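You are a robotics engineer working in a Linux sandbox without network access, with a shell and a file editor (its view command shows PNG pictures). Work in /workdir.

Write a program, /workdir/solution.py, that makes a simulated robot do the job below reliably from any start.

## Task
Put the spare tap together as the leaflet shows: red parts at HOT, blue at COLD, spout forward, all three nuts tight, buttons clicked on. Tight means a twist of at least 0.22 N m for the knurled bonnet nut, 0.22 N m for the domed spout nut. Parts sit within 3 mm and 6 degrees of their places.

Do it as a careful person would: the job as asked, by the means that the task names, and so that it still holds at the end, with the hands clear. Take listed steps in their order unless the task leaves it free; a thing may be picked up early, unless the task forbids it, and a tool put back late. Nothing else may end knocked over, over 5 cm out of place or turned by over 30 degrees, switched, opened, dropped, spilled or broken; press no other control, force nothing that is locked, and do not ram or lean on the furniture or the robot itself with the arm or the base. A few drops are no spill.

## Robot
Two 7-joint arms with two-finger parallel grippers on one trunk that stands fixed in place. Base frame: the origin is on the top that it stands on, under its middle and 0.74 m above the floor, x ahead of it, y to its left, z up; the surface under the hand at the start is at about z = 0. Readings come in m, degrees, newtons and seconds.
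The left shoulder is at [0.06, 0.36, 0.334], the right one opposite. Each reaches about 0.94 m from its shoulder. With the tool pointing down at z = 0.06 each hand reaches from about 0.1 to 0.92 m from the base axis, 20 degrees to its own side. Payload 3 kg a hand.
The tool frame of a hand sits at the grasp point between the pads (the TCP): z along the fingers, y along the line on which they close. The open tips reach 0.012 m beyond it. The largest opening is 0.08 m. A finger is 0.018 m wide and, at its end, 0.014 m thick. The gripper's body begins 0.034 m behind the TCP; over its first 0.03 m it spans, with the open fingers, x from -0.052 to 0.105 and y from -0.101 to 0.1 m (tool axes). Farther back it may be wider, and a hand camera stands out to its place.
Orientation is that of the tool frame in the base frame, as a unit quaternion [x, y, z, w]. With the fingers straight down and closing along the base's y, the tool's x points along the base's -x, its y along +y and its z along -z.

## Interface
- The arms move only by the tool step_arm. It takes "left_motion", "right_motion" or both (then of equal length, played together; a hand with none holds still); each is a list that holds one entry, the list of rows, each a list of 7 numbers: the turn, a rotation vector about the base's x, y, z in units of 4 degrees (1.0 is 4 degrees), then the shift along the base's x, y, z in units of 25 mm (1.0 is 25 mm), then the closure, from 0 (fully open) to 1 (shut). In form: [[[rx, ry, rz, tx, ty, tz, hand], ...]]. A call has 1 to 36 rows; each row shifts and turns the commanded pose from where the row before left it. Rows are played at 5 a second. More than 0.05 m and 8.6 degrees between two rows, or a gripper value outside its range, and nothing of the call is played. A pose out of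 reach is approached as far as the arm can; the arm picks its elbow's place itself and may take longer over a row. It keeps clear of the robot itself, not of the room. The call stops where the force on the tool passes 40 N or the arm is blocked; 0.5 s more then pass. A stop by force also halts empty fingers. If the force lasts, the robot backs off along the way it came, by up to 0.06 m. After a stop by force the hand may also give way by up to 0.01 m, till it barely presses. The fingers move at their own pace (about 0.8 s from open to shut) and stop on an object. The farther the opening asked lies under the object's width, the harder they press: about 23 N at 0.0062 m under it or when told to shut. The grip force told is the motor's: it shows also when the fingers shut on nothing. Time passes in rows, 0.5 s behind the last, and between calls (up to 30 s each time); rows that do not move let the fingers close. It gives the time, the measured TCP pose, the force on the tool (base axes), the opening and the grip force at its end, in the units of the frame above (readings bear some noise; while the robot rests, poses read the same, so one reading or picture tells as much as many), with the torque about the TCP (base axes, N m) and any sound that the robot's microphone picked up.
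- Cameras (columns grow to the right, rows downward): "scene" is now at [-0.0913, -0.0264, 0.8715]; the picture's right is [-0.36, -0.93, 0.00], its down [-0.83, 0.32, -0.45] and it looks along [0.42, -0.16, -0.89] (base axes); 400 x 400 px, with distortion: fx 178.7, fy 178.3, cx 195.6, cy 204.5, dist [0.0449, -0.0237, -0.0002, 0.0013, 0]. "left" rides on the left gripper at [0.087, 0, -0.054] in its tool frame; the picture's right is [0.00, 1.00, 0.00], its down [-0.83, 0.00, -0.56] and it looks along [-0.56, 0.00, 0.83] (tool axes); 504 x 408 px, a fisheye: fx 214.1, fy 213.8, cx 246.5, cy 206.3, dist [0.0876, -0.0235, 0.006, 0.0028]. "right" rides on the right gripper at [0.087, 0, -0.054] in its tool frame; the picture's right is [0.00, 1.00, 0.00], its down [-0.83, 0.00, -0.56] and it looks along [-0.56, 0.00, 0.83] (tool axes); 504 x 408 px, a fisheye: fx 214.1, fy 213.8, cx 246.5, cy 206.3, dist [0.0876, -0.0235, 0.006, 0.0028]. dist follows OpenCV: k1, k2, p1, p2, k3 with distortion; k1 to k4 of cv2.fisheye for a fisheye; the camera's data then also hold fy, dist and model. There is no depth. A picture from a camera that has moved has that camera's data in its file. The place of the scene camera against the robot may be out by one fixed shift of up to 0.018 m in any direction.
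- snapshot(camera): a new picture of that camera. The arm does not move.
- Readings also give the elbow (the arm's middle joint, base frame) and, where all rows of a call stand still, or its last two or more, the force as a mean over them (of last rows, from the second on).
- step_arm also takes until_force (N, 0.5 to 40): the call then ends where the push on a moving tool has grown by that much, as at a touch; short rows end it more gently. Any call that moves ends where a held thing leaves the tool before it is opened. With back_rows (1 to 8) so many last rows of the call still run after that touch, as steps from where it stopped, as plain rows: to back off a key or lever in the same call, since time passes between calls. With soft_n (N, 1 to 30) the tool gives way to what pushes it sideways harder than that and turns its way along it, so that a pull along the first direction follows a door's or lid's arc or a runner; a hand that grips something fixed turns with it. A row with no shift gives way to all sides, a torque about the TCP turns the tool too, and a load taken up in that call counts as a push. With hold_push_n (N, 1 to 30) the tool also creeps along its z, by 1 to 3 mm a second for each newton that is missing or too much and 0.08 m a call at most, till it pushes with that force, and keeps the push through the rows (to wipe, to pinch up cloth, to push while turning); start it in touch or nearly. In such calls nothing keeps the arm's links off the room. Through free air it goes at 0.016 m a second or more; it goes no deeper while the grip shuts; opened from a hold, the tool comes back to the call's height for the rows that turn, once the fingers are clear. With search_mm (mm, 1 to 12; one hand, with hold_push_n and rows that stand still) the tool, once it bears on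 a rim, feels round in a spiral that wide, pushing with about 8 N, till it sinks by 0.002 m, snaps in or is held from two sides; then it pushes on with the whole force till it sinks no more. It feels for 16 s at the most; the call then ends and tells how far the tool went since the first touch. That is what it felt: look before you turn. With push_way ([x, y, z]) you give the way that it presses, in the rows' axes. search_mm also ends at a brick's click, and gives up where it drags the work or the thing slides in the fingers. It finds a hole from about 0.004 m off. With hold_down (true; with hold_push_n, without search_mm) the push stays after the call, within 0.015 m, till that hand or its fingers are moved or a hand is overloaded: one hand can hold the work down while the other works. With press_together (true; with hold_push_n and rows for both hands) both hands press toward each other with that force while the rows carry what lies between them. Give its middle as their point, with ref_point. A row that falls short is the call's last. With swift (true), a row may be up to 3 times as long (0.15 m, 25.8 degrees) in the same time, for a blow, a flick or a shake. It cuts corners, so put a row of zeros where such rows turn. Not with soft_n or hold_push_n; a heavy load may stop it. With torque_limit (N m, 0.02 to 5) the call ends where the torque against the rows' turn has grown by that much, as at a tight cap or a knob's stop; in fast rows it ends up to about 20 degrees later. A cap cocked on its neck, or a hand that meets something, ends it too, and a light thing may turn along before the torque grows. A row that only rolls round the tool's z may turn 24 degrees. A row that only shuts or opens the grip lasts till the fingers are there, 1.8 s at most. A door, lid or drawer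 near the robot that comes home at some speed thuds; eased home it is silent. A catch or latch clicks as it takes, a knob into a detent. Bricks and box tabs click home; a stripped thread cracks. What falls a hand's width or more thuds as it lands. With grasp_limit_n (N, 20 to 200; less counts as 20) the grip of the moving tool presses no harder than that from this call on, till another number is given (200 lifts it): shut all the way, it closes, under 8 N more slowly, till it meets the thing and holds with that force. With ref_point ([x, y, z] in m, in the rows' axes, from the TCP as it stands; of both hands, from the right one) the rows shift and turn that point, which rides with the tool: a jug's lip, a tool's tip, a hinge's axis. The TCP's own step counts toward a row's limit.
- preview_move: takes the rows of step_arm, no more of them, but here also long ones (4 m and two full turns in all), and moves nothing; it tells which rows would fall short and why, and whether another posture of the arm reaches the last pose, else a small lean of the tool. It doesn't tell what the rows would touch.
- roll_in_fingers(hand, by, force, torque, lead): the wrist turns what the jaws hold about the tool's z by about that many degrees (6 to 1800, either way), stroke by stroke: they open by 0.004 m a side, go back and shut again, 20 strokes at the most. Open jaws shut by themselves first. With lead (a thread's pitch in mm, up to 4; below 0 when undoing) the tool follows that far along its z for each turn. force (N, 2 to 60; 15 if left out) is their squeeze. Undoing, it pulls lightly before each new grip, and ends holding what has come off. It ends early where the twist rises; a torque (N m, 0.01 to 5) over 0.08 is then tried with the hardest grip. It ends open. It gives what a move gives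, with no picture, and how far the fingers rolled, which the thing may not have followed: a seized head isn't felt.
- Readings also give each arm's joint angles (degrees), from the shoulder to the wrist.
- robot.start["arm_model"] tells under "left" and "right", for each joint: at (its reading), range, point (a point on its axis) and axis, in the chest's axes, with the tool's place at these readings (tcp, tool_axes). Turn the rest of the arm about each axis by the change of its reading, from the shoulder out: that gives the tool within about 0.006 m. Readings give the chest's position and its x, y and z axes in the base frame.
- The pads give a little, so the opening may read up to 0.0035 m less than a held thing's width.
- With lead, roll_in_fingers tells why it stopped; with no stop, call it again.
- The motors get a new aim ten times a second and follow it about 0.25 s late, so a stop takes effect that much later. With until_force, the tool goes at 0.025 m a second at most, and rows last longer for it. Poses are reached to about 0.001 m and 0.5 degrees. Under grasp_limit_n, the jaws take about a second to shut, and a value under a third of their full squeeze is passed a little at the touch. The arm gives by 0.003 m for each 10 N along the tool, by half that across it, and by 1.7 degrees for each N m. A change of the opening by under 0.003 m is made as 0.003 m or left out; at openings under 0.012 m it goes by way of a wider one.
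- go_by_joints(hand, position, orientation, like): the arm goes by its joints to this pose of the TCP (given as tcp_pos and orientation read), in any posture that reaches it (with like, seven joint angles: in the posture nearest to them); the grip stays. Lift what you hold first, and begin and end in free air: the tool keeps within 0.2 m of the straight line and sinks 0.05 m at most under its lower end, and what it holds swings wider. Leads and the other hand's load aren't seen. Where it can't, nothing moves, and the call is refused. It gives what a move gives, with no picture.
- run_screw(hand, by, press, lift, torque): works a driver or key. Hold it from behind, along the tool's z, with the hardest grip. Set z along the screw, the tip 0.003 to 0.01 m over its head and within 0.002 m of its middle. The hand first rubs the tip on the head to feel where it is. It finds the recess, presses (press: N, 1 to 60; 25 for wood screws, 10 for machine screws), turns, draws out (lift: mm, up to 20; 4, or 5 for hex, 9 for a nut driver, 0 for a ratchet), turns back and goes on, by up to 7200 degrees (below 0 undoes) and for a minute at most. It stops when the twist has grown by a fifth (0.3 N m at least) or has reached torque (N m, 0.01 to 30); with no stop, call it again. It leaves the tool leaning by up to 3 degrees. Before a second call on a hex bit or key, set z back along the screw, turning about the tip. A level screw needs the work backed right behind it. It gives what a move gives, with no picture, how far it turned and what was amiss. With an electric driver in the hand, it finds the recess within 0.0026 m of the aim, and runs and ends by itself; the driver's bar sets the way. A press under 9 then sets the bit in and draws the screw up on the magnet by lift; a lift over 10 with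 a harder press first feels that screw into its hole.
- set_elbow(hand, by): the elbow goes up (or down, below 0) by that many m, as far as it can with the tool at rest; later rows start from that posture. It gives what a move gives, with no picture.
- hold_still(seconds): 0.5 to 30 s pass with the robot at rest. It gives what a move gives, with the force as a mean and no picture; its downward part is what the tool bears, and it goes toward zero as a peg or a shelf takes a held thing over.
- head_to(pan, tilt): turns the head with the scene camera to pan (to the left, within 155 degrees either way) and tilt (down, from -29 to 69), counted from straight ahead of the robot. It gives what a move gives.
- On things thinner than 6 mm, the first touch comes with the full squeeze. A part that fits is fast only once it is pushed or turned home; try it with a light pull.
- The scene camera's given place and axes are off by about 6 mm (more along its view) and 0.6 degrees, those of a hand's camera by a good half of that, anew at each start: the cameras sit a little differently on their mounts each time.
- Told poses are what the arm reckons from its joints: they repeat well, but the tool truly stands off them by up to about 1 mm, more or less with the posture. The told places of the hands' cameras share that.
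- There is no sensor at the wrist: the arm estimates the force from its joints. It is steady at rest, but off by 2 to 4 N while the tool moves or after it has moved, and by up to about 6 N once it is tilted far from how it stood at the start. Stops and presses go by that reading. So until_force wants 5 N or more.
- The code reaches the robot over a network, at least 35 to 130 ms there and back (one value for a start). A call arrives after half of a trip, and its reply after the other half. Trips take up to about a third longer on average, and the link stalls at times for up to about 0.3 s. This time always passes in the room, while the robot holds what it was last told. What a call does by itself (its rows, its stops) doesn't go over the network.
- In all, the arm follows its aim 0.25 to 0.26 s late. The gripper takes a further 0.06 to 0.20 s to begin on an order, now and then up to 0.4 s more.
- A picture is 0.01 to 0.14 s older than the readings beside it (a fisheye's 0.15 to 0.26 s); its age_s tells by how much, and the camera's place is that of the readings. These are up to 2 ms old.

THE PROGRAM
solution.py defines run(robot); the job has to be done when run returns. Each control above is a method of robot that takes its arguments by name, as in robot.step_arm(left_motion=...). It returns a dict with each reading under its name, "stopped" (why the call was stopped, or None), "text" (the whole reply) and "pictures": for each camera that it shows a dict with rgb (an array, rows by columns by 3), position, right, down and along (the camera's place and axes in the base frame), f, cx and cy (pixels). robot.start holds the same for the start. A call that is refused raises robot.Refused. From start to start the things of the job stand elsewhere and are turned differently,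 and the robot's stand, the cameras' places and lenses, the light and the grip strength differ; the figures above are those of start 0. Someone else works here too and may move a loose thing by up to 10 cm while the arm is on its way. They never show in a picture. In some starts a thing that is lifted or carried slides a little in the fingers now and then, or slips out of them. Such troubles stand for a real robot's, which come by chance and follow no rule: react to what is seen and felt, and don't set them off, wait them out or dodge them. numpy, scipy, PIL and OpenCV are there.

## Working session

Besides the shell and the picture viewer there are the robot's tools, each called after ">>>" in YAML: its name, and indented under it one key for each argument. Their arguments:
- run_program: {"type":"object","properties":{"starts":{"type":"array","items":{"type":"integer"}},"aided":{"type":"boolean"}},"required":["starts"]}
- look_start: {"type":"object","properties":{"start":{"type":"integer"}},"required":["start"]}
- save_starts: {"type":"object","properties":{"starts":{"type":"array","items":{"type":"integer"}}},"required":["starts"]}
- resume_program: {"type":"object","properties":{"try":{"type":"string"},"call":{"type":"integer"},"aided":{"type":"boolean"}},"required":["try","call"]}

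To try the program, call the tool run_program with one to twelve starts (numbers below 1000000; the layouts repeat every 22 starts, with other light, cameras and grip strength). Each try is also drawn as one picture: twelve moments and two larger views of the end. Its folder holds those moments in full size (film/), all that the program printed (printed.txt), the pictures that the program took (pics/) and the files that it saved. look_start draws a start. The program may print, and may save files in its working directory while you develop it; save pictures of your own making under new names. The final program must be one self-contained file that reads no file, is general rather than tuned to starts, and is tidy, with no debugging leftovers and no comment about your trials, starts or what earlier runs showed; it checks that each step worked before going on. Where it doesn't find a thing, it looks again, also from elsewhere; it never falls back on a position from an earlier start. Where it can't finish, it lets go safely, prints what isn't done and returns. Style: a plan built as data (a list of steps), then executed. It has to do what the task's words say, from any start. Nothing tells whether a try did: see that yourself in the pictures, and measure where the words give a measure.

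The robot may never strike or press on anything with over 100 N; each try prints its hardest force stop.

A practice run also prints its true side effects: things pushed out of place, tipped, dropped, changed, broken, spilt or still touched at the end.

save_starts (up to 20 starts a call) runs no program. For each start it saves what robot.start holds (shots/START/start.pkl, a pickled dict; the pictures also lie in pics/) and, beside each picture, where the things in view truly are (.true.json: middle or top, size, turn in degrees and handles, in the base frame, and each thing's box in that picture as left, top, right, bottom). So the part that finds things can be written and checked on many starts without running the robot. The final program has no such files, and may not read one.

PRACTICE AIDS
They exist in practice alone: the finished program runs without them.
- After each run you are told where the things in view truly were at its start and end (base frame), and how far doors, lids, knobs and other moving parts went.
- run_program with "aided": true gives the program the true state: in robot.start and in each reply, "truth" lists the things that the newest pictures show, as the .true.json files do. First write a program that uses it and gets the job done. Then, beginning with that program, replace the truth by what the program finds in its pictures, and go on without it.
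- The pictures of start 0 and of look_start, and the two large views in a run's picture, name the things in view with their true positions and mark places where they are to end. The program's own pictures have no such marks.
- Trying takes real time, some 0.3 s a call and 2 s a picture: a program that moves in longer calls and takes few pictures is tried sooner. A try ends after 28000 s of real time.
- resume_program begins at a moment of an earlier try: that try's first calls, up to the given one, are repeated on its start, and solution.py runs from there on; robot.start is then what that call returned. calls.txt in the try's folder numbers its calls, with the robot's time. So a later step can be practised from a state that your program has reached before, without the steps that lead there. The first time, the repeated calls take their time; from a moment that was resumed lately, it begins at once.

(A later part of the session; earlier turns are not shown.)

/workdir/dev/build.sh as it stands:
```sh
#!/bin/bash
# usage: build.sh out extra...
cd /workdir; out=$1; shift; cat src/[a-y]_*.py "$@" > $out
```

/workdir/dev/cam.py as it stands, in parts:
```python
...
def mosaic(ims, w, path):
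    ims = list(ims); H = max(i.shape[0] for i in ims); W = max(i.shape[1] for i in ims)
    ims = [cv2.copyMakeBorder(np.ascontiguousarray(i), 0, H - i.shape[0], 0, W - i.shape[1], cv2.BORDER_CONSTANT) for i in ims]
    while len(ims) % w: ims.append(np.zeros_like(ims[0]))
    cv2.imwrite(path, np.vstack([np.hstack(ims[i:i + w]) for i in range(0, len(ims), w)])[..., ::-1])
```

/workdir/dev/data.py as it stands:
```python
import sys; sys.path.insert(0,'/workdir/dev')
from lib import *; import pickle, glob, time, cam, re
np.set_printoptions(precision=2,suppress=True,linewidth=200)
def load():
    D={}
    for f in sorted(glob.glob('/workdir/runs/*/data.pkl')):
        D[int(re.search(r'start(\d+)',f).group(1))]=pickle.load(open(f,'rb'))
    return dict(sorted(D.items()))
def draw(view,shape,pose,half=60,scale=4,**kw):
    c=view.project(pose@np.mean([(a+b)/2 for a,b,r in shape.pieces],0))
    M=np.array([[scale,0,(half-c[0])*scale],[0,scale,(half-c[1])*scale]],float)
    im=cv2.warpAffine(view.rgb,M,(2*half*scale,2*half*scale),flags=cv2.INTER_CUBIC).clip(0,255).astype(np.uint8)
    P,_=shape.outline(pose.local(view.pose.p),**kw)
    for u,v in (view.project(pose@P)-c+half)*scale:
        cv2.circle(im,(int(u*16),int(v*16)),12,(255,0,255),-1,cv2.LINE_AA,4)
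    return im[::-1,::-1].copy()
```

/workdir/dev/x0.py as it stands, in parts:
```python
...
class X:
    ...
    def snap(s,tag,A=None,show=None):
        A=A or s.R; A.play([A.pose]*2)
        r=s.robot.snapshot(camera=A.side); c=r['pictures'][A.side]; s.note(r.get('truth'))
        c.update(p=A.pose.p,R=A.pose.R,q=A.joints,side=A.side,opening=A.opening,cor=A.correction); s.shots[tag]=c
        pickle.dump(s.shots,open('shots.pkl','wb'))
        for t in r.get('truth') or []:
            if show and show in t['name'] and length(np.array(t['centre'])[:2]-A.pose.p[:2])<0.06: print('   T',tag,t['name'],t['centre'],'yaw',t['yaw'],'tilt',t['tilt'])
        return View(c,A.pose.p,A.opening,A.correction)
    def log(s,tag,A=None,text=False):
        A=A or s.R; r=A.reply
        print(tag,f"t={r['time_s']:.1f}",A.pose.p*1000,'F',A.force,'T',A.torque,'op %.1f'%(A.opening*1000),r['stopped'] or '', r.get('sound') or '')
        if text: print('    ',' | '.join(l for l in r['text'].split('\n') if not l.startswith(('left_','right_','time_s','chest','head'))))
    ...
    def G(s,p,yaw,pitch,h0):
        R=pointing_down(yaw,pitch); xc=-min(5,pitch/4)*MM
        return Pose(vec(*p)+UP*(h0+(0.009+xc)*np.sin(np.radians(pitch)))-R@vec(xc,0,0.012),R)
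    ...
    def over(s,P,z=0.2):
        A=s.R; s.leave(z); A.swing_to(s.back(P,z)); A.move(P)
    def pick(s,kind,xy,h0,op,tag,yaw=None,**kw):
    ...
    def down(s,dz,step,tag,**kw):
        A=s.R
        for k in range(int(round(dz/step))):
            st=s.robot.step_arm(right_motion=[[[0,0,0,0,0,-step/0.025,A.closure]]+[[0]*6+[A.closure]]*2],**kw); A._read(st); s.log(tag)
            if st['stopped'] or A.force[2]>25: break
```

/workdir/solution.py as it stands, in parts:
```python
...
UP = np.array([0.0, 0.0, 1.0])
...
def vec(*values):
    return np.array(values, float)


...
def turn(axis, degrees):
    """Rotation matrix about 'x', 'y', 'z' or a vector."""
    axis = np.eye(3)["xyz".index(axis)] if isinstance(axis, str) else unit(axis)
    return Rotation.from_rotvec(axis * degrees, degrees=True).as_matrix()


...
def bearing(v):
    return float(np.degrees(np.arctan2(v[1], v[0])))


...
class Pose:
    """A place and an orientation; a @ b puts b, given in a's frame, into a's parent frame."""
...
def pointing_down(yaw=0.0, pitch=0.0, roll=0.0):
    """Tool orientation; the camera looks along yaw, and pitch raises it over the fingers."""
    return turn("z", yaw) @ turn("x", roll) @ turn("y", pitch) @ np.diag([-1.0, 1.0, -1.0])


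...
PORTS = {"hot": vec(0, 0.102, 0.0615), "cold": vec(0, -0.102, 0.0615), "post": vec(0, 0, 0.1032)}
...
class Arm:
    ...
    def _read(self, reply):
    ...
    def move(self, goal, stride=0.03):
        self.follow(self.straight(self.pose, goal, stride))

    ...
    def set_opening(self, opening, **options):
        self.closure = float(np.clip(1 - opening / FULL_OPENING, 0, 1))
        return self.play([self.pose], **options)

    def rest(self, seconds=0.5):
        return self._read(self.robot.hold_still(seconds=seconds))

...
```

>>> run_program:
  starts: [1]
  aided: true

```text
start 1: the program ran to its end; ended at 188 s after 153 calls; force stops 0; side effects: none; picture: runs/012_start1/film.png
truly, at the start (base frame, m): rubber valve seat middle [0.314, -0.313, 0.006], turned 6.0 degrees; red cartridge middle [0.44, 0.117, 0.03], turned 144.0 degrees; acrylic knob middle [0.212, 0.067, 0.016], turned -176.0 degrees; rubber valve seat middle [0.228, -0.234, 0.006], turned -4.0 degrees; blue cartridge middle [0.309, -0.07, 0.03], turned 24.0 degrees; acrylic knob middle [0.424, 0.013, 0.016], turned 65.0 degrees; spray diverter middle [0.337, -0.209, 0.017], turned -21.0 degrees; nylon bearing ring middle [0.122, -0.071, 0.004], turned 136.0 degrees; nylon bearing ring middle [0.255, -0.283, 0.004], turned -2.0 degrees; swivel spout middle [0.379, -0.444, 0.025], turned -31.0 degrees; knurled bonnet nut middle [0.274, 0.067, 0.008], turned -108.0 degrees; red index button middle [0.36, -0.308, 0.005], turned -75.0 degrees; knurled bonnet nut middle [0.315, 0.167, 0.008], turned 53.0 degrees; blue index button middle [0.317, -0.256, 0.005], turned -40.0 degrees; domed spout nut middle [0.338, 0.003, 0.013], turned -110.0 degrees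; tap leaflet middle [0.626, -0.21, 0.133], turned -89.0 degrees
truly, at the end (base frame, m): rubber valve seat middle [0.44, -0.099, 0.042], turned 0.0 degrees; red cartridge middle [0.44, -0.098, 0.078], turned 92.0 degrees; acrylic knob middle [0.212, 0.067, 0.016], turned -176.0 degrees; blue cartridge middle [0.44, -0.302, 0.078], turned -26.0 degrees; acrylic knob middle [0.424, 0.013, 0.016], turned 65.0 degrees; spray diverter middle [0.337, -0.209, 0.017], turned -21.0 degrees; nylon bearing ring middle [0.122, -0.071, 0.004], turned 136.0 degrees; nylon bearing ring middle [0.255, -0.283, 0.004], turned -2.0 degrees; swivel spout middle [0.379, -0.444, 0.025], turned -31.0 degrees; knurled bonnet nut middle [0.274, 0.067, 0.008], turned -108.0 degrees; red index button middle [0.36, -0.308, 0.005], turned -75.0 degrees; knurled bonnet nut middle [0.315, 0.167, 0.008], turned 53.0 degrees; blue index button middle [0.317, -0.256, 0.005], turned -40.0 degrees; domed spout nut middle [0.338, 0.003, 0.013], turned -110.0 degrees; spout rest middle [0.382, -0.442, 0.023], turned -94.0 degrees; tap leaflet middle [0.626, -0.21, 0.133], turned -89.0 degrees
 
ins t=140.0 [439.9 -97.6 102. ] F [-4.2 -2.5  9.9] T [-0.15 -0.01  0.21] op 8.0  
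ins t=141.1 [440.  -97.5 101.9] F [-6.  -3.7 16.1] T [-0.17  0.02  0.21] op 8.0  
ins t=142.3 [440.3 -97.4 101.9] F [-7.6 -4.3 22.2] T [-0.19 -0.01  0.18] op 8.0  
 t=142.3 [440.3 -97.4 101.9] F [-7.6 -4.3 22.2] T [-0.19 -0.01  0.18] op 8.0  
     right joints allow a turn about the tool's z of: [70.0, -290.0]
   T cinhot red cartridge [0.44, -0.098, 0.078] yaw 92.0 tilt 0
open t=145.1 [440.2 -97.7 101.9] F [-0.6 -0.3 -1. ] T [ 0.02  0.06 -0.15] op 29.8  
     right joints allow a turn about the tool's z of: [70.0, -290.0]
   T cdonehot red cartridge [0.44, -0.098, 0.078] yaw 92.0 tilt 0
fit cartcold pitch 0 [0.06 0.11] 0.33
at t=158.3 [308.7 -69.2  54.2] F [-0.3  0.9 -1.5] T [-0.2   0.02 -0.05] op 30.4  
grip t=160.6 [308.9 -69.4  54.1] F [-0.1  0.4 -1.6] T [-0.08  0.04  0.08] op 8.0  
   T covercold blue cartridge [0.438, -0.302, 0.095] yaw -25.0 tilt 0
over t=169.0 [ 439.2 -301.5  118.7] F [-1.3 -1.   0.1] T [0.19 0.08 0.08] op 8.0  
ins t=170.3 [ 438.9 -301.7  116.5] F [-1.2 -1.4  0.1] T [0.03 0.02 0.12] op 8.0  
ins t=171.4 [ 439.1 -301.5  114.3] F [-1.5 -1.2  1.1] T [ 0.03 -0.12 -0.05] op 8.0  
ins t=172.6 [ 439.9 -301.5  113.2] F [ 1.1 -0.3  1. ] T [-0.01 -0.03 -0.13] op 8.0  
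ins t=173.8 [ 439.6 -301.8  110.3] F [0.8 0.3 0.2] T [ 0.06 -0.26  0.13] op 8.0  
ins t=175.0 [ 439.3 -301.9  108.5] F [-0.4 -0.5 -0.6] T [-0.02 -0.27  0.13] op 8.0  
ins t=176.1 [ 439.6 -301.6  106.3] F [-2.3 -0.1 -1.1] T [ 0.08 -0.32  0.01] op 8.0  
ins t=177.3 [ 439.6 -301.7  104.5] F [-2.4 -1.6 -0.8] T [-0.12 -0.36  0.  ] op 8.0  
ins t=178.4 [ 439.6 -301.8  102.4] F [-2.5 -1.5  0.1] T [-0.09 -0.4   0.03] op 8.0  
ins t=179.6 [ 440.1 -301.7  102.2] F [-3.9 -1.9  5.8] T [-0.14 -0.28  0.13] op 8.0  
ins t=180.8 [ 440.4 -301.7  102.1] F [-6.4 -3.4 15.3] T [-0.07 -0.3   0.09] op 8.0  
ins t=181.9 [ 440.5 -301.7  102.1] F [-8.6 -3.3 19.9] T [-0.08 -0.28  0.12] op 8.0  
ins t=183.1 [ 440.9 -301.7  101.8] F [-10.6  -1.   27.5] T [-0.04 -0.3   0.1 ] op 8.0  
 t=183.1 [ 440.9 -301.7  101.8] F [-10.6  -1.   27.5] T [-0.04 -0.3   0.1 ] op 8.0  
     right joints allow a turn about the tool's z of: [100.0, -260.0]
   T cincold blue cartridge [0.44, -0.302, 0.078] yaw -26.0 tilt 0
open t=186.3 [ 441.  -301.6  101.7] F [-3.2 -1.2 -1.7] T [ 0.12 -0.44  0.13] op 29.8  
     right joints allow a turn about the tool's z of: [100.0, -260.0]
   T cdonecold blue cartridge [0.44, -0.302, 0.078] yaw -26.0 tilt 0
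```

```bash
cd /workdir && head -48 runs/012_start1/printed.txt; tail -3 runs/012_start1/calls.txt; cat > dev/show.py <<'E'
from data import *
# show.py RUN tag... : crops of the hand pictures round the fingers
run=sys.argv[1]; S=pickle.load(open(glob.glob(f'/workdir/runs/{run}_*/shots.pkl')[0],'rb'))
ims=[]
for k in sys.argv[2:]:
    im=S[k]['rgb'][::-1,::-1][40:290,130:390]
    im=cv2.resize(im,None,fx=1.8,fy=1.8,interpolation=cv2.INTER_CUBIC); cv2.putText(im,k,(5,20),0,0.6,(255,0,255),2); ims.append(im)
cam.mosaic(ims,4,'/workdir/pics/a.png')
E
python dev/show.py 012 seathot_held overhot inhot donehot overcold donecold coverhot cdonehot
```

```text
cor [0.0014, -0.00046, -0.00477, 0.00107, 0.0016, -0.00085] tap [0.43976, -0.19977, -0.0] -0.23078297109854032 0.34840384125709534
fit seathot pitch 15 [-0.2   0.27] 0.43
at t=39.8 [ 313.  -313.4   19.8] F [-1.6 -0.4  0. ] T [ 0.01 -0.03 -0.12] op 34.6  
grip t=42.7 [ 313.  -313.5   19.6] F [-1.4 -0.1  0. ] T [-0.01 -0.01 -0.11] op 14.4  
   T overhot rubber valve seat [0.441, -0.098, 0.071] yaw -6.0 tilt 1
over t=51.6 [439.1 -97.1  83.9] F [-2.2  0.8 -0.7] T [-0.16 -0.08 -0.12] op 14.4  
     right joints allow a turn about the tool's z of: [90.0, -280.0]
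ins t=52.9 [439.3 -97.3  82.8] F [-2.2  0.5 -0.2] T [ 0.09 -0.14  0.05] op 14.4  
ins t=54.0 [439.4 -97.3  80.6] F [-2.8  0.1 -0.1] T [-0.15 -0.14 -0.08] op 14.4  
ins t=55.2 [439.2 -97.4  78.5] F [-2.3  0.5 -0.5] T [-0.11 -0.05  0.07] op 14.4  
ins t=56.4 [439.1 -97.3  76.4] F [-1.4  1.   0. ] T [-0.23 -0.08 -0.08] op 14.4  
ins t=57.6 [439.2 -97.4  76. ] F [-3.  -0.3  5.3] T [-0.21 -0.01 -0.06] op 14.1  
ins t=58.7 [439.2 -97.4  76. ] F [-5.7 -1.8 12.9] T [-0.16 -0.02 -0.06] op 14.1  
   T inhot rubber valve seat [0.441, -0.098, 0.063] yaw -6.0 tilt 0
open t=61.4 [439.2 -97.3  76. ] F [-2.1 -0.2 -0.8] T [-0.03 -0.04 -0.09] op 30.4  
     right joints allow a turn about the tool's z of: [90.0, -280.0]
rest t=62.4 [439.2 -97.3  76. ] F [-2.1 -0.1 -0.8] T [-0.05 -0.04 -0.09] op 30.4  
     
   T donehot rubber valve seat [0.44, -0.099, 0.042] yaw 0.0 tilt 0
fit seatcold pitch 30 [-0.11  0.32] 0.47
at t=77.8 [ 229.3 -232.4   20.5] F [-3.2  0.   1.6] T [-0.07 -0.03  0.11] op 35.5  
grip t=80.6 [ 228.8 -232.3   20.4] F [-2.5 -0.1  0.5] T [ 0.13 -0.07  0.01] op 14.1  
   T overcold rubber valve seat [0.438, -0.301, 0.073] yaw -41.0 tilt 0
over t=90.0 [ 440.2 -300.8   86.1] F [-0.9 -0.5 -0.2] T [0.12 0.21 0.04] op 14.1  
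     right joints allow a turn about the tool's z of: [110.0, -260.0]
ins t=91.3 [ 441.3 -301.1   84.2] F [-2.5 -0.8  0.5] T [ 0.11 -0.07 -0.04] op 14.1  
ins t=92.5 [ 441.2 -301.1   81.9] F [-1.8 -0.4  0. ] T [-0.04  0.18 -0.08] op 14.1  
ins t=93.7 [ 441.2 -301.4   80.1] F [-0.8 -0.3  0.9] T [ 0.    0.08 -0.03] op 14.1  
ins t=94.8 [ 441.3 -301.3   78. ] F [-0.6 -1.1  1.4] T [-0.02  0.02  0.01] op 14.1  
ins t=96.0 [ 441.3 -301.2   77. ] F [ 0.3 -1.6  5.4] T [0.07 0.16 0.1 ] op 14.1  
ins t=97.2 [ 441.3 -301.2   77. ] F [-1.4 -1.9 11.1] T [0.11 0.19 0.1 ] op 14.1  
   T incold rubber valve seat [0.439, -0.301, 0.064] yaw -41.0 tilt 0
open t=100.0 [ 441.3 -301.2   77. ] F [-1.  -0.6  0.6] T [0.04 0.09 0.04] op 30.1  
     right joints allow a turn about the tool's z of: [110.0, -260.0]
rest t=101.1 [ 441.3 -301.2   77. ] F [-0.9 -0.7  0.5] T [0.04 0.1  0.04] op 30.1  
     
   T donecold rubber valve seat [0.44, -0.302, 0.042] yaw -44.0 tilt 0
fit carthot pitch 0 [0.43 0.59] 0.31
at t=117.6 [440.5 117.4  54.2] F [-2.5 -0.6 -0.3] T [-0.06 -0.26  0.07] op 29.8  
grip t=119.9 [440.5 117.3  54.1] F [-2.5 -0.7 -0.4] T [-0.06 -0.26  0.06] op 8.0  
   T coverhot red cartridge [0.439, -0.098, 0.095] yaw 92.0 tilt 0
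over t=128.2 [439.1 -97.7 119.1] F [-0.8 -0.3 -1.8] T [-0.02 -0.07 -0.13] op 8.0  
ins t=129.5 [439.1 -97.7 116.9] F [-0.6 -1.6 -0.1] T [ 0.13  0.11 -0.15] op 8.0  
ins t=130.7 [439.1 -97.6 114.7] F [-0.1 -1.3 -0.5] T [ 0.06 -0.01  0.07] op 8.0  
ins t=131.8 [439.3 -97.8 112.8] F [ 0.2 -0.5 -0.9] T [-0.07  0.01  0.01] op 8.0  
ins t=133.0 [439.4 -97.6 110.6] F [-0.2 -0.7 -0.2] T [-0.21 -0.15  0.02] op 8.0  
ins t=134.2 [439.4 -97.9 108.8] F [-0.7 -1.1  0.1] T [ 0.01 -0.16  0.05] op 8.0  
ins t=135.3 [439.5 -97.9 106.6] F [-1.3 -1.4 -0.1] T [-0.01 -0.12  0.05] op 8.0  
151 187.4 s step_arm
152 188.4 s step_arm
153 188.5 s snapshot
```

View /workdir/pics/a.png

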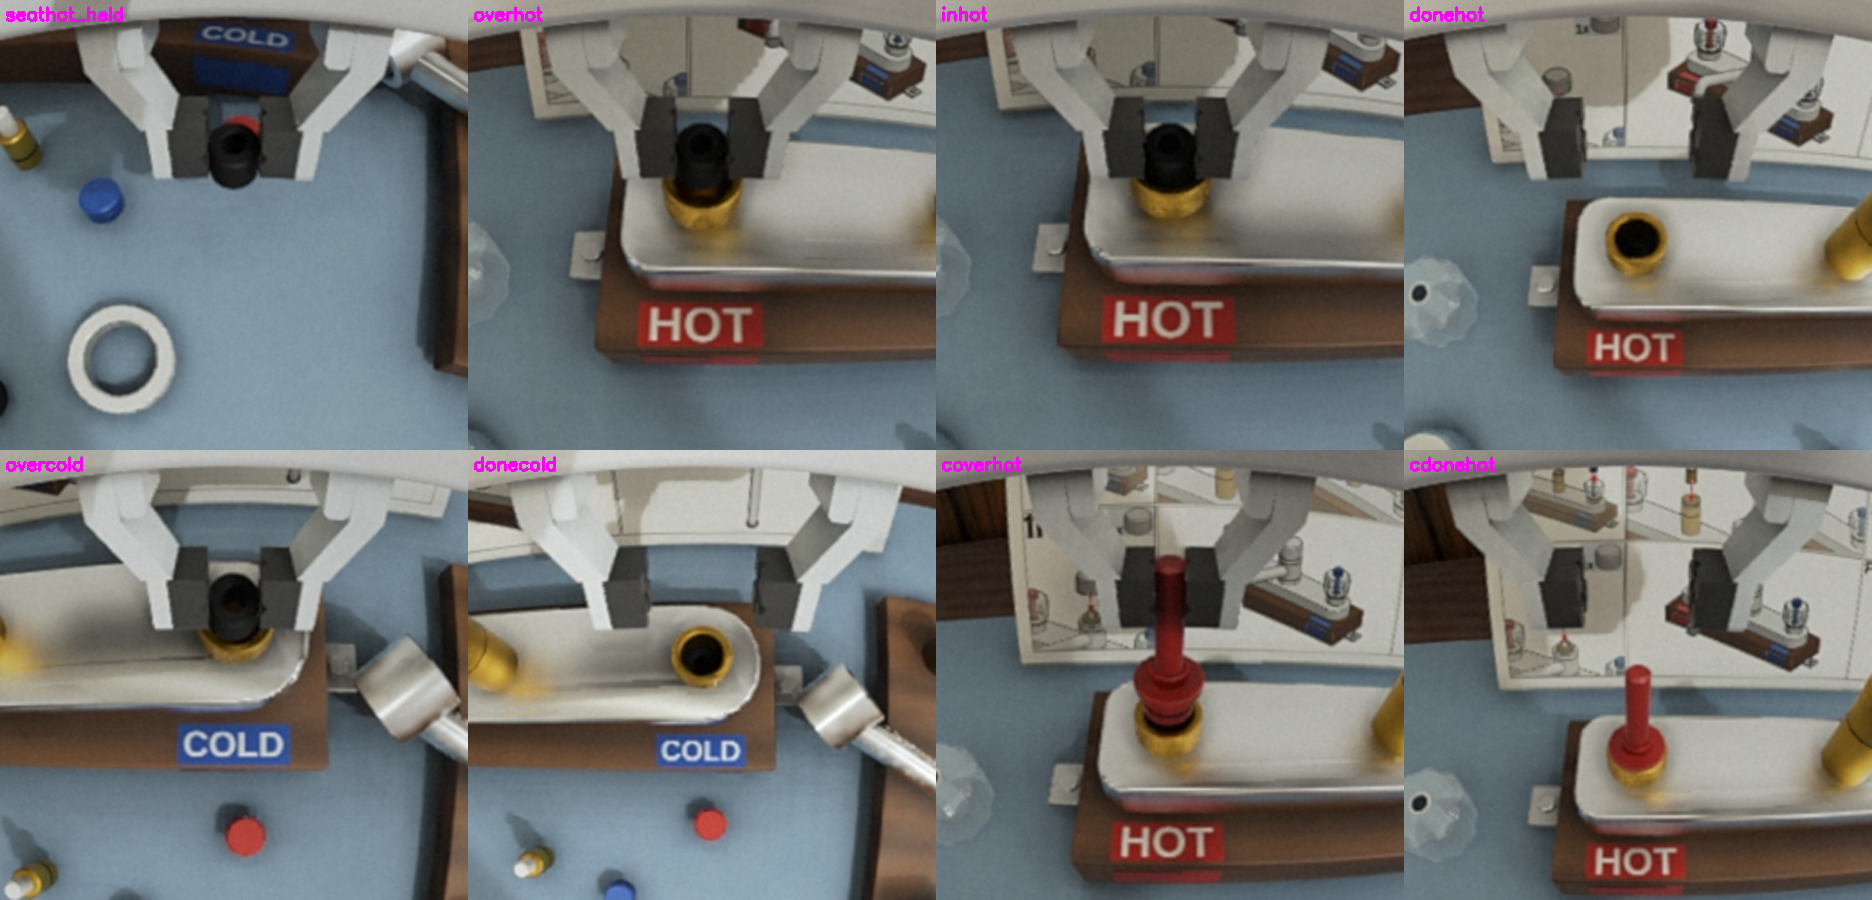

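```bash
cd /workdir && cat >> dev/x0.py <<'E'
def resumed(robot):
    x=X(robot); x.R.correction=vec(0.0014,-0.00046,-0.00477,0.00107,0.0016,-0.00085); x.R.closure=0.0 if x.R.reply['right_gripper_force']<3 else 1.0
    if not x.R.closure: x.R.closure=1-x.R.opening/0.08
    return x,x.R,Pose(vec(0.43976,-0.19977,0),turn('z',-0.1))
E
cat > dev/x1.py <<'E'
def run(robot):
    x,R,tap=resumed(robot)
    x.pick('nut',(0.274,0.067),0.009,0.055,'nut')
    p=tap@PORTS['hot']
    x.over(x.G(p+UP*0.05,0,*x.g)); x.snap('over',show='nut'); x.log('over')
    R.move(x.G(p+UP*0.008,0,*x.g),0.005); x.log('low')
    x.down(0.018,0.002,'ins'); x.snap('in',show='nut')
    R.move(R.pose); x.log('ease')
    for k in range(3):
        R._read(robot.roll_in_fingers(hand='right',by=720,force=15,torque=0.3,lead=1.5)); x.log('roll',text=True)
        x.snap(f'roll{k}',show='nut')
E
./dev/build.sh solution.py dev/x0.py dev/x1.py
```

```text
(no output)
```

>>> resume_program:
  try: "012_start1"
  call: 152
  aided: true

```text
start 1: the program ran to its end; ended at 361 s after 41 calls; force stops 0; side effects: faucet nut hot is still touched; picture: runs/013_start1/film.png
truly, at the start (base frame, m): rubber valve seat middle [0.314, -0.313, 0.006], turned 6.0 degrees; red cartridge middle [0.44, 0.117, 0.03], turned 144.0 degrees; acrylic knob middle [0.212, 0.067, 0.016], turned -176.0 degrees; rubber valve seat middle [0.228, -0.234, 0.006], turned -4.0 degrees; blue cartridge middle [0.309, -0.07, 0.03], turned 24.0 degrees; acrylic knob middle [0.424, 0.013, 0.016], turned 65.0 degrees; spray diverter middle [0.337, -0.209, 0.017], turned -21.0 degrees; nylon bearing ring middle [0.122, -0.071, 0.004], turned 136.0 degrees; nylon bearing ring middle [0.255, -0.283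, 0.004], turned -2.0 degrees; swivel spout middle [0.379, -0.444, 0.025], turned -31.0 degrees; knurled bonnet nut middle [0.274, 0.067, 0.008], turned -108.0 degrees; red index button middle [0.36, -0.308, 0.005], turned -75.0 degrees; knurled bonnet nut middle [0.315, 0.167, 0.008], turned 53.0 degrees; blue index button middle [0.317, -0.256, 0.005], turned -40.0 degrees; domed spout nut middle [0.338, 0.003, 0.013], turned -110.0 degrees; tap leaflet middle [0.626, -0.21, 0.133], turned -89.0 degrees
truly, at the end (base frame, m): rubber valve seat middle [0.44, -0.099, 0.042], turned 0.0 degrees; red cartridge middle [0.44, -0.098, 0.078], turned 26.0 degrees; acrylic knob middle [0.211, 0.067, 0.016], turned -176.0 degrees; blue cartridge middle [0.44, -0.302, 0.078], turned -26.0 degrees; acrylic knob middle [0.424, 0.013, 0.016], turned 65.0 degrees; spray diverter middle [0.337, -0.209, 0.017], turned -21.0 degrees; nylon bearing ring middle [0.122, -0.071, 0.004], turned 136.0 degrees; nylon bearing ring middle [0.255, -0.283, 0.004], turned -2.0 degrees; swivel spout middle [0.379, -0.444, 0.025], turned -31.0 degrees; knurled bonnet nut middle [0.44, -0.098, 0.06], turned 177.0 degrees; red index button middle [0.36, -0.308, 0.005], turned -75.0 degrees; knurled bonnet nut middle [0.315, 0.167, 0.008], turned 53.0 degrees; blue index button middle [0.317, -0.256, 0.005], turned -40.0 degrees; domed spout nut middle [0.338, 0.003, 0.013], turned -110.0 degrees; cartridge holder middle [0.25, -0.07, 0.007], turned -90.0 degrees; tap leaflet middle [0.626, -0.21, 0.133], turned -89.0 degrees
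fit nut pitch 0 [-0.21 -0.66] 0.41
at t=200.3 [274.3  65.6  21. ] F [-1.1  1.8  1.5] T [-0.4  -0.1   0.11] op 55.0  
grip t=202.5 [274.3  65.5  21.1] F [-1.2  1.6  1.3] T [-0.41 -0.09 -0.02] op 33.3  
   T over knurled bonnet nut [0.441, -0.098, 0.119] yaw -171.0 tilt 0
over t=211.4 [439.7 -97.6 132.4] F [-0.4 -1.4  0.5] T [ 0.01 -0.02 -0.03] op 33.3  
low t=214.2 [439.7 -97.1  90.3] F [-1.1  0.5 -1.3] T [-0.12 -0.04  0.01] op 33.3  
ins t=215.3 [439.8 -97.4  88.3] F [ 0.   0.9 -0.8] T [-0.12  0.18  0.1 ] op 33.3  
ins t=216.5 [439.8 -97.4  86.1] F [-0.3  0.4 -0.4] T [-0.11  0.    0.13] op 33.3  
ins t=217.7 [439.8 -97.4  84.1] F [-1.   0.1 -1.4] T [0.05 0.03 0.  ] op 33.3  
ins t=218.8 [439.9 -97.3  82.3] F [-0.9 -0.8 -2. ] T [ 0.07 -0.13 -0.04] op 33.3  
ins t=220.0 [439.8 -97.5  80. ] F [-0.7 -1.  -1.8] T [-0.09  0.15  0.08] op 33.3  
ins t=221.2 [439.6 -97.5  78.7] F [-0.8 -0.7 -1.2] T [0.07 0.05 0.15] op 33.3  
ins t=222.3 [439.5 -97.8  77.5] F [-0.4 -1.   1.7] T [-0.05  0.19  0.11] op 33.3  
ins t=223.5 [439.6 -97.8  77.5] F [-2.1 -2.5  8.5] T [-0.05  0.21  0.07] op 33.3  
ins t=224.7 [439.7 -97.8  77.2] F [-3.1 -3.6 13.9] T [-0.11  0.2   0.07] op 33.0  
   T in knurled bonnet nut [0.44, -0.098, 0.064] yaw -168.0 tilt 0
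ease t=226.7 [439.7 -97.8  77.2] F [-3.  -3.7 13.7] T [-0.09  0.2   0.07] op 33.0  
roll t=281.6 [439.6 -98.   73.6] F [-1.3  0.2 -1.7] T [-0.19  0.01 -0.37] op 51.2  
     fingers rolled: 720.0 | strokes: 6
   T roll0 knurled bonnet nut [0.44, -0.098, 0.062] yaw -165.0 tilt 0
roll t=336.8 [440.2 -97.9  73.9] F [-1.6  0.8 -2.2] T [-0.12 -0.05 -0.02] op 50.9 the twist at the wrist rose to the torque asked for 
     fingers rolled: 497.0 | strokes: 7 | stopped: the twist at the wrist rose to the torque asked for
   T roll1 knurled bonnet nut [0.44, -0.098, 0.06] yaw 177.0 tilt 0
roll t=359.2 [440.2 -97.9  73.8] F [-0.7 -0.3 -1.3] T [-0.18 -0.04 -0.07] op 51.5 the twist at the wrist rose to the torque asked for 
     fingers rolled: 2.0 | strokes: 2 | stopped: the twist at the wrist rose to the torque asked for
   T roll2 knurled bonnet nut [0.44, -0.098, 0.06] yaw 177.0 tilt 0
```

```bash
cd /workdir && tail -12 runs/013_start1/calls.txt; cat > dev/x1.py <<'E'
def run(robot):
    x,R,tap=resumed(robot)
    for k,t in enumerate((0.3,0.4,0.5,0.6,0.8,1.0,1.3,2.0)):
        R._read(robot.roll_in_fingers(hand='right',by=90,force=15,torque=t,lead=1.5)); x.log(f'roll {t}',text=True)
        x.snap(f'roll{k}',show='nut')
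E
./dev/build.sh solution.py dev/x0.py dev/x1.py
```

```text
182 225.6 s step_arm
183 225.7 s snapshot
184 226.7 s step_arm
185 281.6 s roll_in_fingers
186 283.0 s step_arm
187 283.1 s snapshot
188 336.8 s roll_in_fingers
189 338.2 s step_arm
190 338.3 s snapshot
191 359.2 s roll_in_fingers
192 360.6 s step_arm
193 360.6 s snapshot
```

>>> resume_program:
  try: "013_start1"
  call: 193
  aided: true

```text
start 1: the program ran to its end; ended at 502 s after 24 calls; force stops 0; side effects: faucet nut hot is still touched; picture: runs/014_start1/film.png
truly, at the start (base frame, m): rubber valve seat middle [0.314, -0.313, 0.006], turned 6.0 degrees; red cartridge middle [0.44, 0.117, 0.03], turned 144.0 degrees; acrylic knob middle [0.212, 0.067, 0.016], turned -176.0 degrees; rubber valve seat middle [0.228, -0.234, 0.006], turned -4.0 degrees; blue cartridge middle [0.309, -0.07, 0.03], turned 24.0 degrees; acrylic knob middle [0.424, 0.013, 0.016], turned 65.0 degrees; spray diverter middle [0.337, -0.209, 0.017], turned -21.0 degrees; nylon bearing ring middle [0.122, -0.071, 0.004], turned 136.0 degrees; nylon bearing ring middle [0.255, -0.283, 0.004], turned -2.0 degrees; swivel spout middle [0.379, -0.444, 0.025], turned -31.0 degrees; knurled bonnet nut middle [0.274, 0.067, 0.008], turned -108.0 degrees; red index button middle [0.36, -0.308, 0.005], turned -75.0 degrees; knurled bonnet nut middle [0.315, 0.167, 0.008], turned 53.0 degrees; blue index button middle [0.317, -0.256, 0.005], turned -40.0 degrees; domed spout nut middle [0.338, 0.003, 0.013], turned -110.0 degrees; tap leaflet middle [0.626, -0.21, 0.133], turned -89.0 degrees
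truly, at the end (base frame, m): red cartridge middle [0.44, -0.098, 0.078], turned 26.0 degrees; acrylic knob middle [0.211, 0.067, 0.016], turned -176.0 degrees; acrylic knob middle [0.424, 0.013, 0.016], turned 65.0 degrees; spray diverter middle [0.337, -0.209, 0.017], turned -21.0 degrees; nylon bearing ring middle [0.122, -0.071, 0.004], turned 136.0 degrees; nylon bearing ring middle [0.255, -0.283, 0.004], turned -2.0 degrees; swivel spout middle [0.379, -0.444, 0.025], turned -31.0 degrees; knurled bonnet nut middle [0.44, -0.098, 0.06], turned 156.0 degrees; knurled bonnet nut middle [0.315, 0.167, 0.008], turned 53.0 degrees; blue index button middle [0.317, -0.256, 0.005], turned -40.0 degrees; domed spout nut middle [0.338, 0.003, 0.013], turned -110.0 degrees; cartridge holder middle [0.25, -0.07, 0.007], turned -90.0 degrees; tap leaflet middle [0.626, -0.21, 0.133], turned -89.0 degrees; motor rotor middle [0.31, 0.757, 0.046], turned -90.0 degrees; spout rest middle [0.382, -0.442, 0.023], turned -94.0 degrees; shaft holder middle [0.31, 0.805, 0.01], turned -90.0 degrees
roll 0.3 t=369.0 [439.9 -97.8  73.7] F [-1.3  0.  -2.4] T [-0.04  0.13 -0.11] op 51.2  
     fingers rolled: 90.0 | strokes: 2
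   T roll0 knurled bonnet nut [0.44, -0.098, 0.06] yaw 176.0 tilt 0
roll 0.4 t=378.4 [440.2 -97.9  73.6] F [-2.2 -0.7 -0.7] T [ 0.03 -0.07 -0.13] op 50.9  
     fingers rolled: 90.0 | strokes: 2
   T roll1 knurled bonnet nut [0.44, -0.098, 0.06] yaw 156.0 tilt 0
roll 0.5 t=396.3 [439.9 -98.   75.2] F [ 0.2 -0.5 -3.3] T [ 0.05  0.11 -0.07] op 51.8  
     fingers rolled: 90.0 | strokes: 2
   T roll2 knurled bonnet nut [0.44, -0.098, 0.06] yaw 156.0 tilt 0
roll 0.6 t=420.5 [440.1 -97.8  75.7] F [ 1.  -0.3 -1.6] T [ 0.05  0.1  -0.15] op 51.8  
     fingers rolled: 90.0 | strokes: 2
   T roll3 knurled bonnet nut [0.44, -0.098, 0.06] yaw 156.0 tilt 0
roll 0.8 t=435.7 [439.6 -98.2  75.4] F [-1.5 -0.5 -1.4] T [-0.08 -0.04 -0.1 ] op 51.8  
     fingers rolled: 90.0 | strokes: 2
   T roll4 knurled bonnet nut [0.44, -0.098, 0.06] yaw 156.0 tilt 0
roll 1.0 t=459.3 [440.  -98.1  75.7] F [-0.8  0.9  0.1] T [-0.11 -0.01 -0.1 ] op 51.8  
     fingers rolled: 90.0 | strokes: 2
   T roll5 knurled bonnet nut [0.44, -0.098, 0.06] yaw 156.0 tilt 0
roll 1.3 t=476.4 [440.2 -98.5  76.9] F [-0.4  0.8 -1.3] T [-0.01  0.08  0.09] op 52.5  
     fingers rolled: 90.0 | strokes: 2
   T roll6 knurled bonnet nut [0.44, -0.098, 0.06] yaw 156.0 tilt 0
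roll 2.0 t=500.3 [439.2 -95.8  77.6] F [-0.5  0.2 -0.1] T [-0.21  0.1  -0.21] op 50.9  
     fingers rolled: 90.0 | strokes: 2
   T roll7 knurled bonnet nut [0.44, -0.098, 0.06] yaw 156.0 tilt 0
```

```bash
cd /workdir && cat > dev/x1.py <<'E'
def run(robot):
    x,R,tap=resumed(robot)
    p=tap@PORTS['hot']
    R.move(Pose(p*(1,1,0)+UP*0.0735,pointing_down(60))); R.set_opening(0); R.rest(); x.log('grip')
    def yaw():
        r=robot.snapshot(camera='right')
        return [(t['yaw'],t['centre'][2]) for t in r['truth'] if 'bonnet' in t['name'] and t['centre'][2]>0.03]
    def tw(d):
        R._read(robot.step_arm(right_motion=[[[0,0,-d/4,0,0,0,1]]+[[0]*6+[1]]*3]))
        r=R.reply
        print(f"{bearing(-R.pose.R[:,0]):.1f} Tz {R.torque[2]:.3f} F {R.force} op {R.opening*1000:.1f} {r['right_gripper_force']} z {R.pose.p[2]*1000:.1f}",yaw(),r['stopped'] or '',[l for l in r['text'].split('\n') if 'sound' in l or 'crack' in l])
    for d in [-3]*3+[-6]*4+[6]*2+[3]*22: tw(d)
    print(R.reply['text'])
E
./dev/build.sh solution.py dev/x0.py dev/x1.py
```

```text
(no output)
```

>>> resume_program:
  try: "013_start1"
  call: 193
  aided: true

```text
start 1: the program ran to its end; ended at 409 s after 65 calls; force stops 0; side effects: faucet nut hot is still touched; faucet valve hot is still touched; picture: runs/015_start1/film.png
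truly, at the start (base frame, m): rubber valve seat middle [0.314, -0.313, 0.006], turned 6.0 degrees; red cartridge middle [0.44, 0.117, 0.03], turned 144.0 degrees; acrylic knob middle [0.212, 0.067, 0.016], turned -176.0 degrees; rubber valve seat middle [0.228, -0.234, 0.006], turned -4.0 degrees; blue cartridge middle [0.309, -0.07, 0.03], turned 24.0 degrees; acrylic knob middle [0.424, 0.013, 0.016], turned 65.0 degrees; spray diverter middle [0.337, -0.209, 0.017], turned -21.0 degrees; nylon bearing ring middle [0.122, -0.071, 0.004], turned 136.0 degrees; nylon bearing ring middle [0.255, -0.283, 0.004], turned -2.0 degrees; swivel spout middle [0.379, -0.444, 0.025], turned -31.0 degrees; knurled bonnet nut middle [0.274, 0.067, 0.008], turned -108.0 degrees; red index button middle [0.36, -0.308, 0.005], turned -75.0 degrees; knurled bonnet nut middle [0.315, 0.167, 0.008], turned 53.0 degrees; blue index button middle [0.317, -0.256, 0.005], turned -40.0 degrees; domed spout nut middle [0.338, 0.003, 0.013], turned -110.0 degrees; tap leaflet middle [0.626, -0.21, 0.133], turned -89.0 degrees
truly, at the end (base frame, m): red cartridge middle [0.44, -0.098, 0.078], turned 25.0 degrees; acrylic knob middle [0.211, 0.067, 0.016], turned -176.0 degrees; blue cartridge middle [0.44, -0.302, 0.078], turned -26.0 degrees; acrylic knob middle [0.424, 0.013, 0.016], turned 65.0 degrees; spray diverter middle [0.337, -0.209, 0.017], turned -21.0 degrees; nylon bearing ring middle [0.122, -0.071, 0.004], turned 136.0 degrees; nylon bearing ring middle [0.255, -0.283, 0.004], turned -2.0 degrees; swivel spout middle [0.379, -0.444, 0.025], turned -31.0 degrees; knurled bonnet nut middle [0.44, -0.098, 0.06], turned 158.0 degrees; red index button middle [0.36,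 -0.308, 0.005], turned -75.0 degrees; knurled bonnet nut middle [0.315, 0.167, 0.008], turned 53.0 degrees; blue index button middle [0.317, -0.256, 0.005], turned -40.0 degrees; domed spout nut middle [0.338, 0.003, 0.013], turned -110.0 degrees; cartridge holder middle [0.25, -0.07, 0.007], turned -90.0 degrees; tap leaflet middle [0.626, -0.21, 0.133], turned -89.0 degrees; motor rotor middle [0.31, 0.757, 0.046], turned -90.0 degrees
6 -1.2] op 33.0 36.2 z 73.7 [(-178.0, 0.06)]  []
75.5 Tz 0.130 F [ 0.8 -0.7 -1. ] op 33.0 36.0 z 73.7 [(-180.0, 0.06)]  []
72.6 Tz 0.220 F [ 0.7 -0.5  0.1] op 33.0 35.5 z 73.7 [(178.0, 0.06)]  []
69.6 Tz 0.140 F [1.4 0.8 0.1] op 33.0 36.2 z 73.7 [(176.0, 0.06)]  []
66.6 Tz 0.260 F [0.5 0.9 0.7] op 33.0 36.4 z 73.7 [(174.0, 0.06)]  []
63.6 Tz 0.290 F [ 0.6  1.9 -0.1] op 33.0 36.3 z 73.7 [(172.0, 0.06)]  []
60.4 Tz 0.330 F [0.5 1.5 0.7] op 33.3 36.6 z 73.7 [(172.0, 0.06)]  []
57.8 Tz 0.200 F [-1.   1.9 -1.3] op 33.6 37.5 z 73.7 [(172.0, 0.06)]  []
54.4 Tz 0.320 F [-1.3  0.  -1.4] op 33.6 37.1 z 73.6 [(172.0, 0.06)]  []
51.1 Tz 0.190 F [-2.4  1.4 -0.5] op 33.6 36.5 z 73.6 [(171.0, 0.06)]  []
48.4 Tz -0.160 F [-2.9 -0.4 -1.8] op 33.6 37.0 z 73.6 [(171.0, 0.06)]  []
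45.2 Tz 0.010 F [-2.6 -1.  -2. ] op 33.6 37.2 z 73.6 [(171.0, 0.06)]  []
42.2 Tz -0.180 F [-2.2 -1.1 -0.9] op 33.3 37.1 z 73.6 [(171.0, 0.06)]  []
38.9 Tz -0.350 F [-0.7  0.3 -0.9] op 33.0 36.6 z 73.6 [(171.0, 0.06)]  []
36.4 Tz 0.200 F [-0.8 -0.5 -1.4] op 33.0 36.4 z 73.6 [(171.0, 0.06)]  []
33.6 Tz 0.370 F [ 0.4 -1.4 -1.5] op 33.0 36.8 z 73.5 [(171.0, 0.06)]  []
30.6 Tz 0.360 F [ 1.1 -1.6 -1. ] op 33.3 37.0 z 73.5 [(171.0, 0.06)]  []
27.5 Tz 0.040 F [-0.2 -0.4 -1.2] op 33.6 37.0 z 73.5 [(170.0, 0.06)]  []
24.1 Tz 0.120 F [-1.  -0.2 -2. ] op 33.6 37.1 z 73.5 [(167.0, 0.06)]  []
21.3 Tz -0.030 F [-1.1 -0.7 -2.9] op 33.6 36.6 z 73.5 [(164.0, 0.06)]  []
18.4 Tz 0.060 F [ 0.7 -1.  -2.1] op 33.6 37.0 z 73.5 [(161.0, 0.06)]  []
15.3 Tz 0.190 F [-0.4 -0.9 -0.3] op 33.6 36.9 z 73.4 [(158.0, 0.06)]  []
time_s: 409.0
left_tcp_pos: [0.3009, 0.7037, 0.3593]
left_orientation: [-0.46, 0.888, -0.002, 0.0]
left_wrist_force: [-0.9, 0.8, 0.6]
left_mean force: [-0.87, 0.79, 0.65]
left_wrist_torque: [-0.14, 0.03, -0.01]
left_opening: 0.08
left_gripper_force: 0.0
left_joint angles: [-18.3, -28.3, -32.8, 138.4, -16.0, 66.8, 13.3]
left_elbow: [-0.0382, 0.3749, 0.6451]
right_tcp_pos: [0.4405, -0.0979, 0.0734]
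right_orientation: [-0.133, 0.991, -0.001, -0.001]
right_wrist_force: [-0.4, -0.9, -0.3]
right_mean force: [-0.43, -0.93, -0.54]
right_wrist_torque: [-0.08, 0.24, 0.19]
right_opening: 0.0336
right_gripper_force: 36.9
right_joint angles: [49.6, 16.8, -13.2, 143.9, 10.9, 20.3, 11.4]
right_elbow: [0.1829, -0.2441, 0.613]
right joints allow a turn about the tool's z of: [140.0, -270.0]
chest position: [-0.0001, -0.0001, 0.3339]
chest axes: [[1.0, 0.0, 0.0], [0.0, 1.0, 0.0], [0.0, 0.0, 1.0]]
head pan, tilt: [-16.9, 63.6]
```

```bash
cd /workdir && cat runs/015*/printed.txt | head -20
```

```text
grip t=364.5 [440.  -97.4  73.7] F [-1.6  1.3 -1.7] T [-0.3  -0.5   0.09] op 33.3  
63.0 Tz 0.070 F [-1.1 -0.1 -1.5] op 33.0 36.4 z 73.7 [(171.0, 0.06)]  []
65.8 Tz 0.050 F [-1.9 -0.2 -1.4] op 33.0 35.2 z 73.7 [(171.0, 0.06)]  []
68.2 Tz -0.440 F [-1.2 -0.4 -1.6] op 33.0 36.0 z 73.7 [(172.0, 0.06)]  []
74.6 Tz -0.150 F [-0.7 -0.9 -1.6] op 33.0 35.9 z 73.7 [(177.0, 0.06)]  []
81.0 Tz -0.220 F [-1.8  0.2 -0.4] op 33.0 35.8 z 73.7 [(-176.0, 0.06)]  []
87.0 Tz -0.180 F [-2.  -0.6 -0.3] op 33.0 36.6 z 73.8 [(-170.0, 0.06)]  []
92.8 Tz -0.080 F [-0.7  0.3  0. ] op 33.0 36.4 z 73.8 [(-164.0, 0.06)]  []
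87.2 Tz 0.070 F [-0.2 -0.6 -1.5] op 33.0 36.2 z 73.8 [(-170.0, 0.06)]  []
81.1 Tz -0.020 F [-1.5 -0.2 -1.1] op 33.0 35.9 z 73.7 [(-175.0, 0.06)]  []
78.2 Tz -0.040 F [-0.6 -0.6 -1.2] op 33.0 36.2 z 73.7 [(-178.0, 0.06)]  []
75.5 Tz 0.130 F [ 0.8 -0.7 -1. ] op 33.0 36.0 z 73.7 [(-180.0, 0.06)]  []
72.6 Tz 0.220 F [ 0.7 -0.5  0.1] op 33.0 35.5 z 73.7 [(178.0, 0.06)]  []
69.6 Tz 0.140 F [1.4 0.8 0.1] op 33.0 36.2 z 73.7 [(176.0, 0.06)]  []
66.6 Tz 0.260 F [0.5 0.9 0.7] op 33.0 36.4 z 73.7 [(174.0, 0.06)]  []
63.6 Tz 0.290 F [ 0.6  1.9 -0.1] op 33.0 36.3 z 73.7 [(172.0, 0.06)]  []
60.4 Tz 0.330 F [0.5 1.5 0.7] op 33.3 36.6 z 73.7 [(172.0, 0.06)]  []
57.8 Tz 0.200 F [-1.   1.9 -1.3] op 33.6 37.5 z 73.7 [(172.0, 0.06)]  []
54.4 Tz 0.320 F [-1.3  0.  -1.4] op 33.6 37.1 z 73.6 [(172.0, 0.06)]  []
51.1 Tz 0.190 F [-2.4  1.4 -0.5] op 33.6 36.5 z 73.6 [(171.0, 0.06)]  []
```

```bash
cd /workdir && tail -2 runs/015*/calls.txt; cat >> dev/x0.py <<'E'
def extra(r):
    return [l for l in r['text'].split('\n') if not l.startswith(('left_','right_','time_s','chest','head','right joints','left joints'))]
E
cat > dev/x1.py <<'E'
def run(robot):
    x,R,tap=resumed(robot)
    def yaw():
        r=robot.snapshot(camera='right')
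        return [(t['yaw'],t['centre'][2]) for t in r['truth'] if 'bonnet' in t['name'] and t['centre'][2]>0.03]
    def tw(d):
        R._read(robot.step_arm(right_motion=[[[0,0,-d/4,0,0,0,1]]+[[0]*6+[1]]*1]))
        r=R.reply; T=[R.torque[2]]
        for k in range(3): R.rest(); T.append(R.torque[2])
        print(f"{bearing(-R.pose.R[:,0]):.1f} Tz {np.array(T)} Fz {R.force[2]} op {R.opening*1000:.1f} z {R.pose.p[2]*1000:.1f}",yaw(),r['stopped'] or '',extra(r))
    for d in [0,0]+[4]*10+[-4]*8: tw(d)
    print(R.reply.keys())
E
./dev/build.sh solution.py dev/x0.py dev/x1.py
```

```text
257 409.0 s step_arm
258 409.1 s snapshot
```

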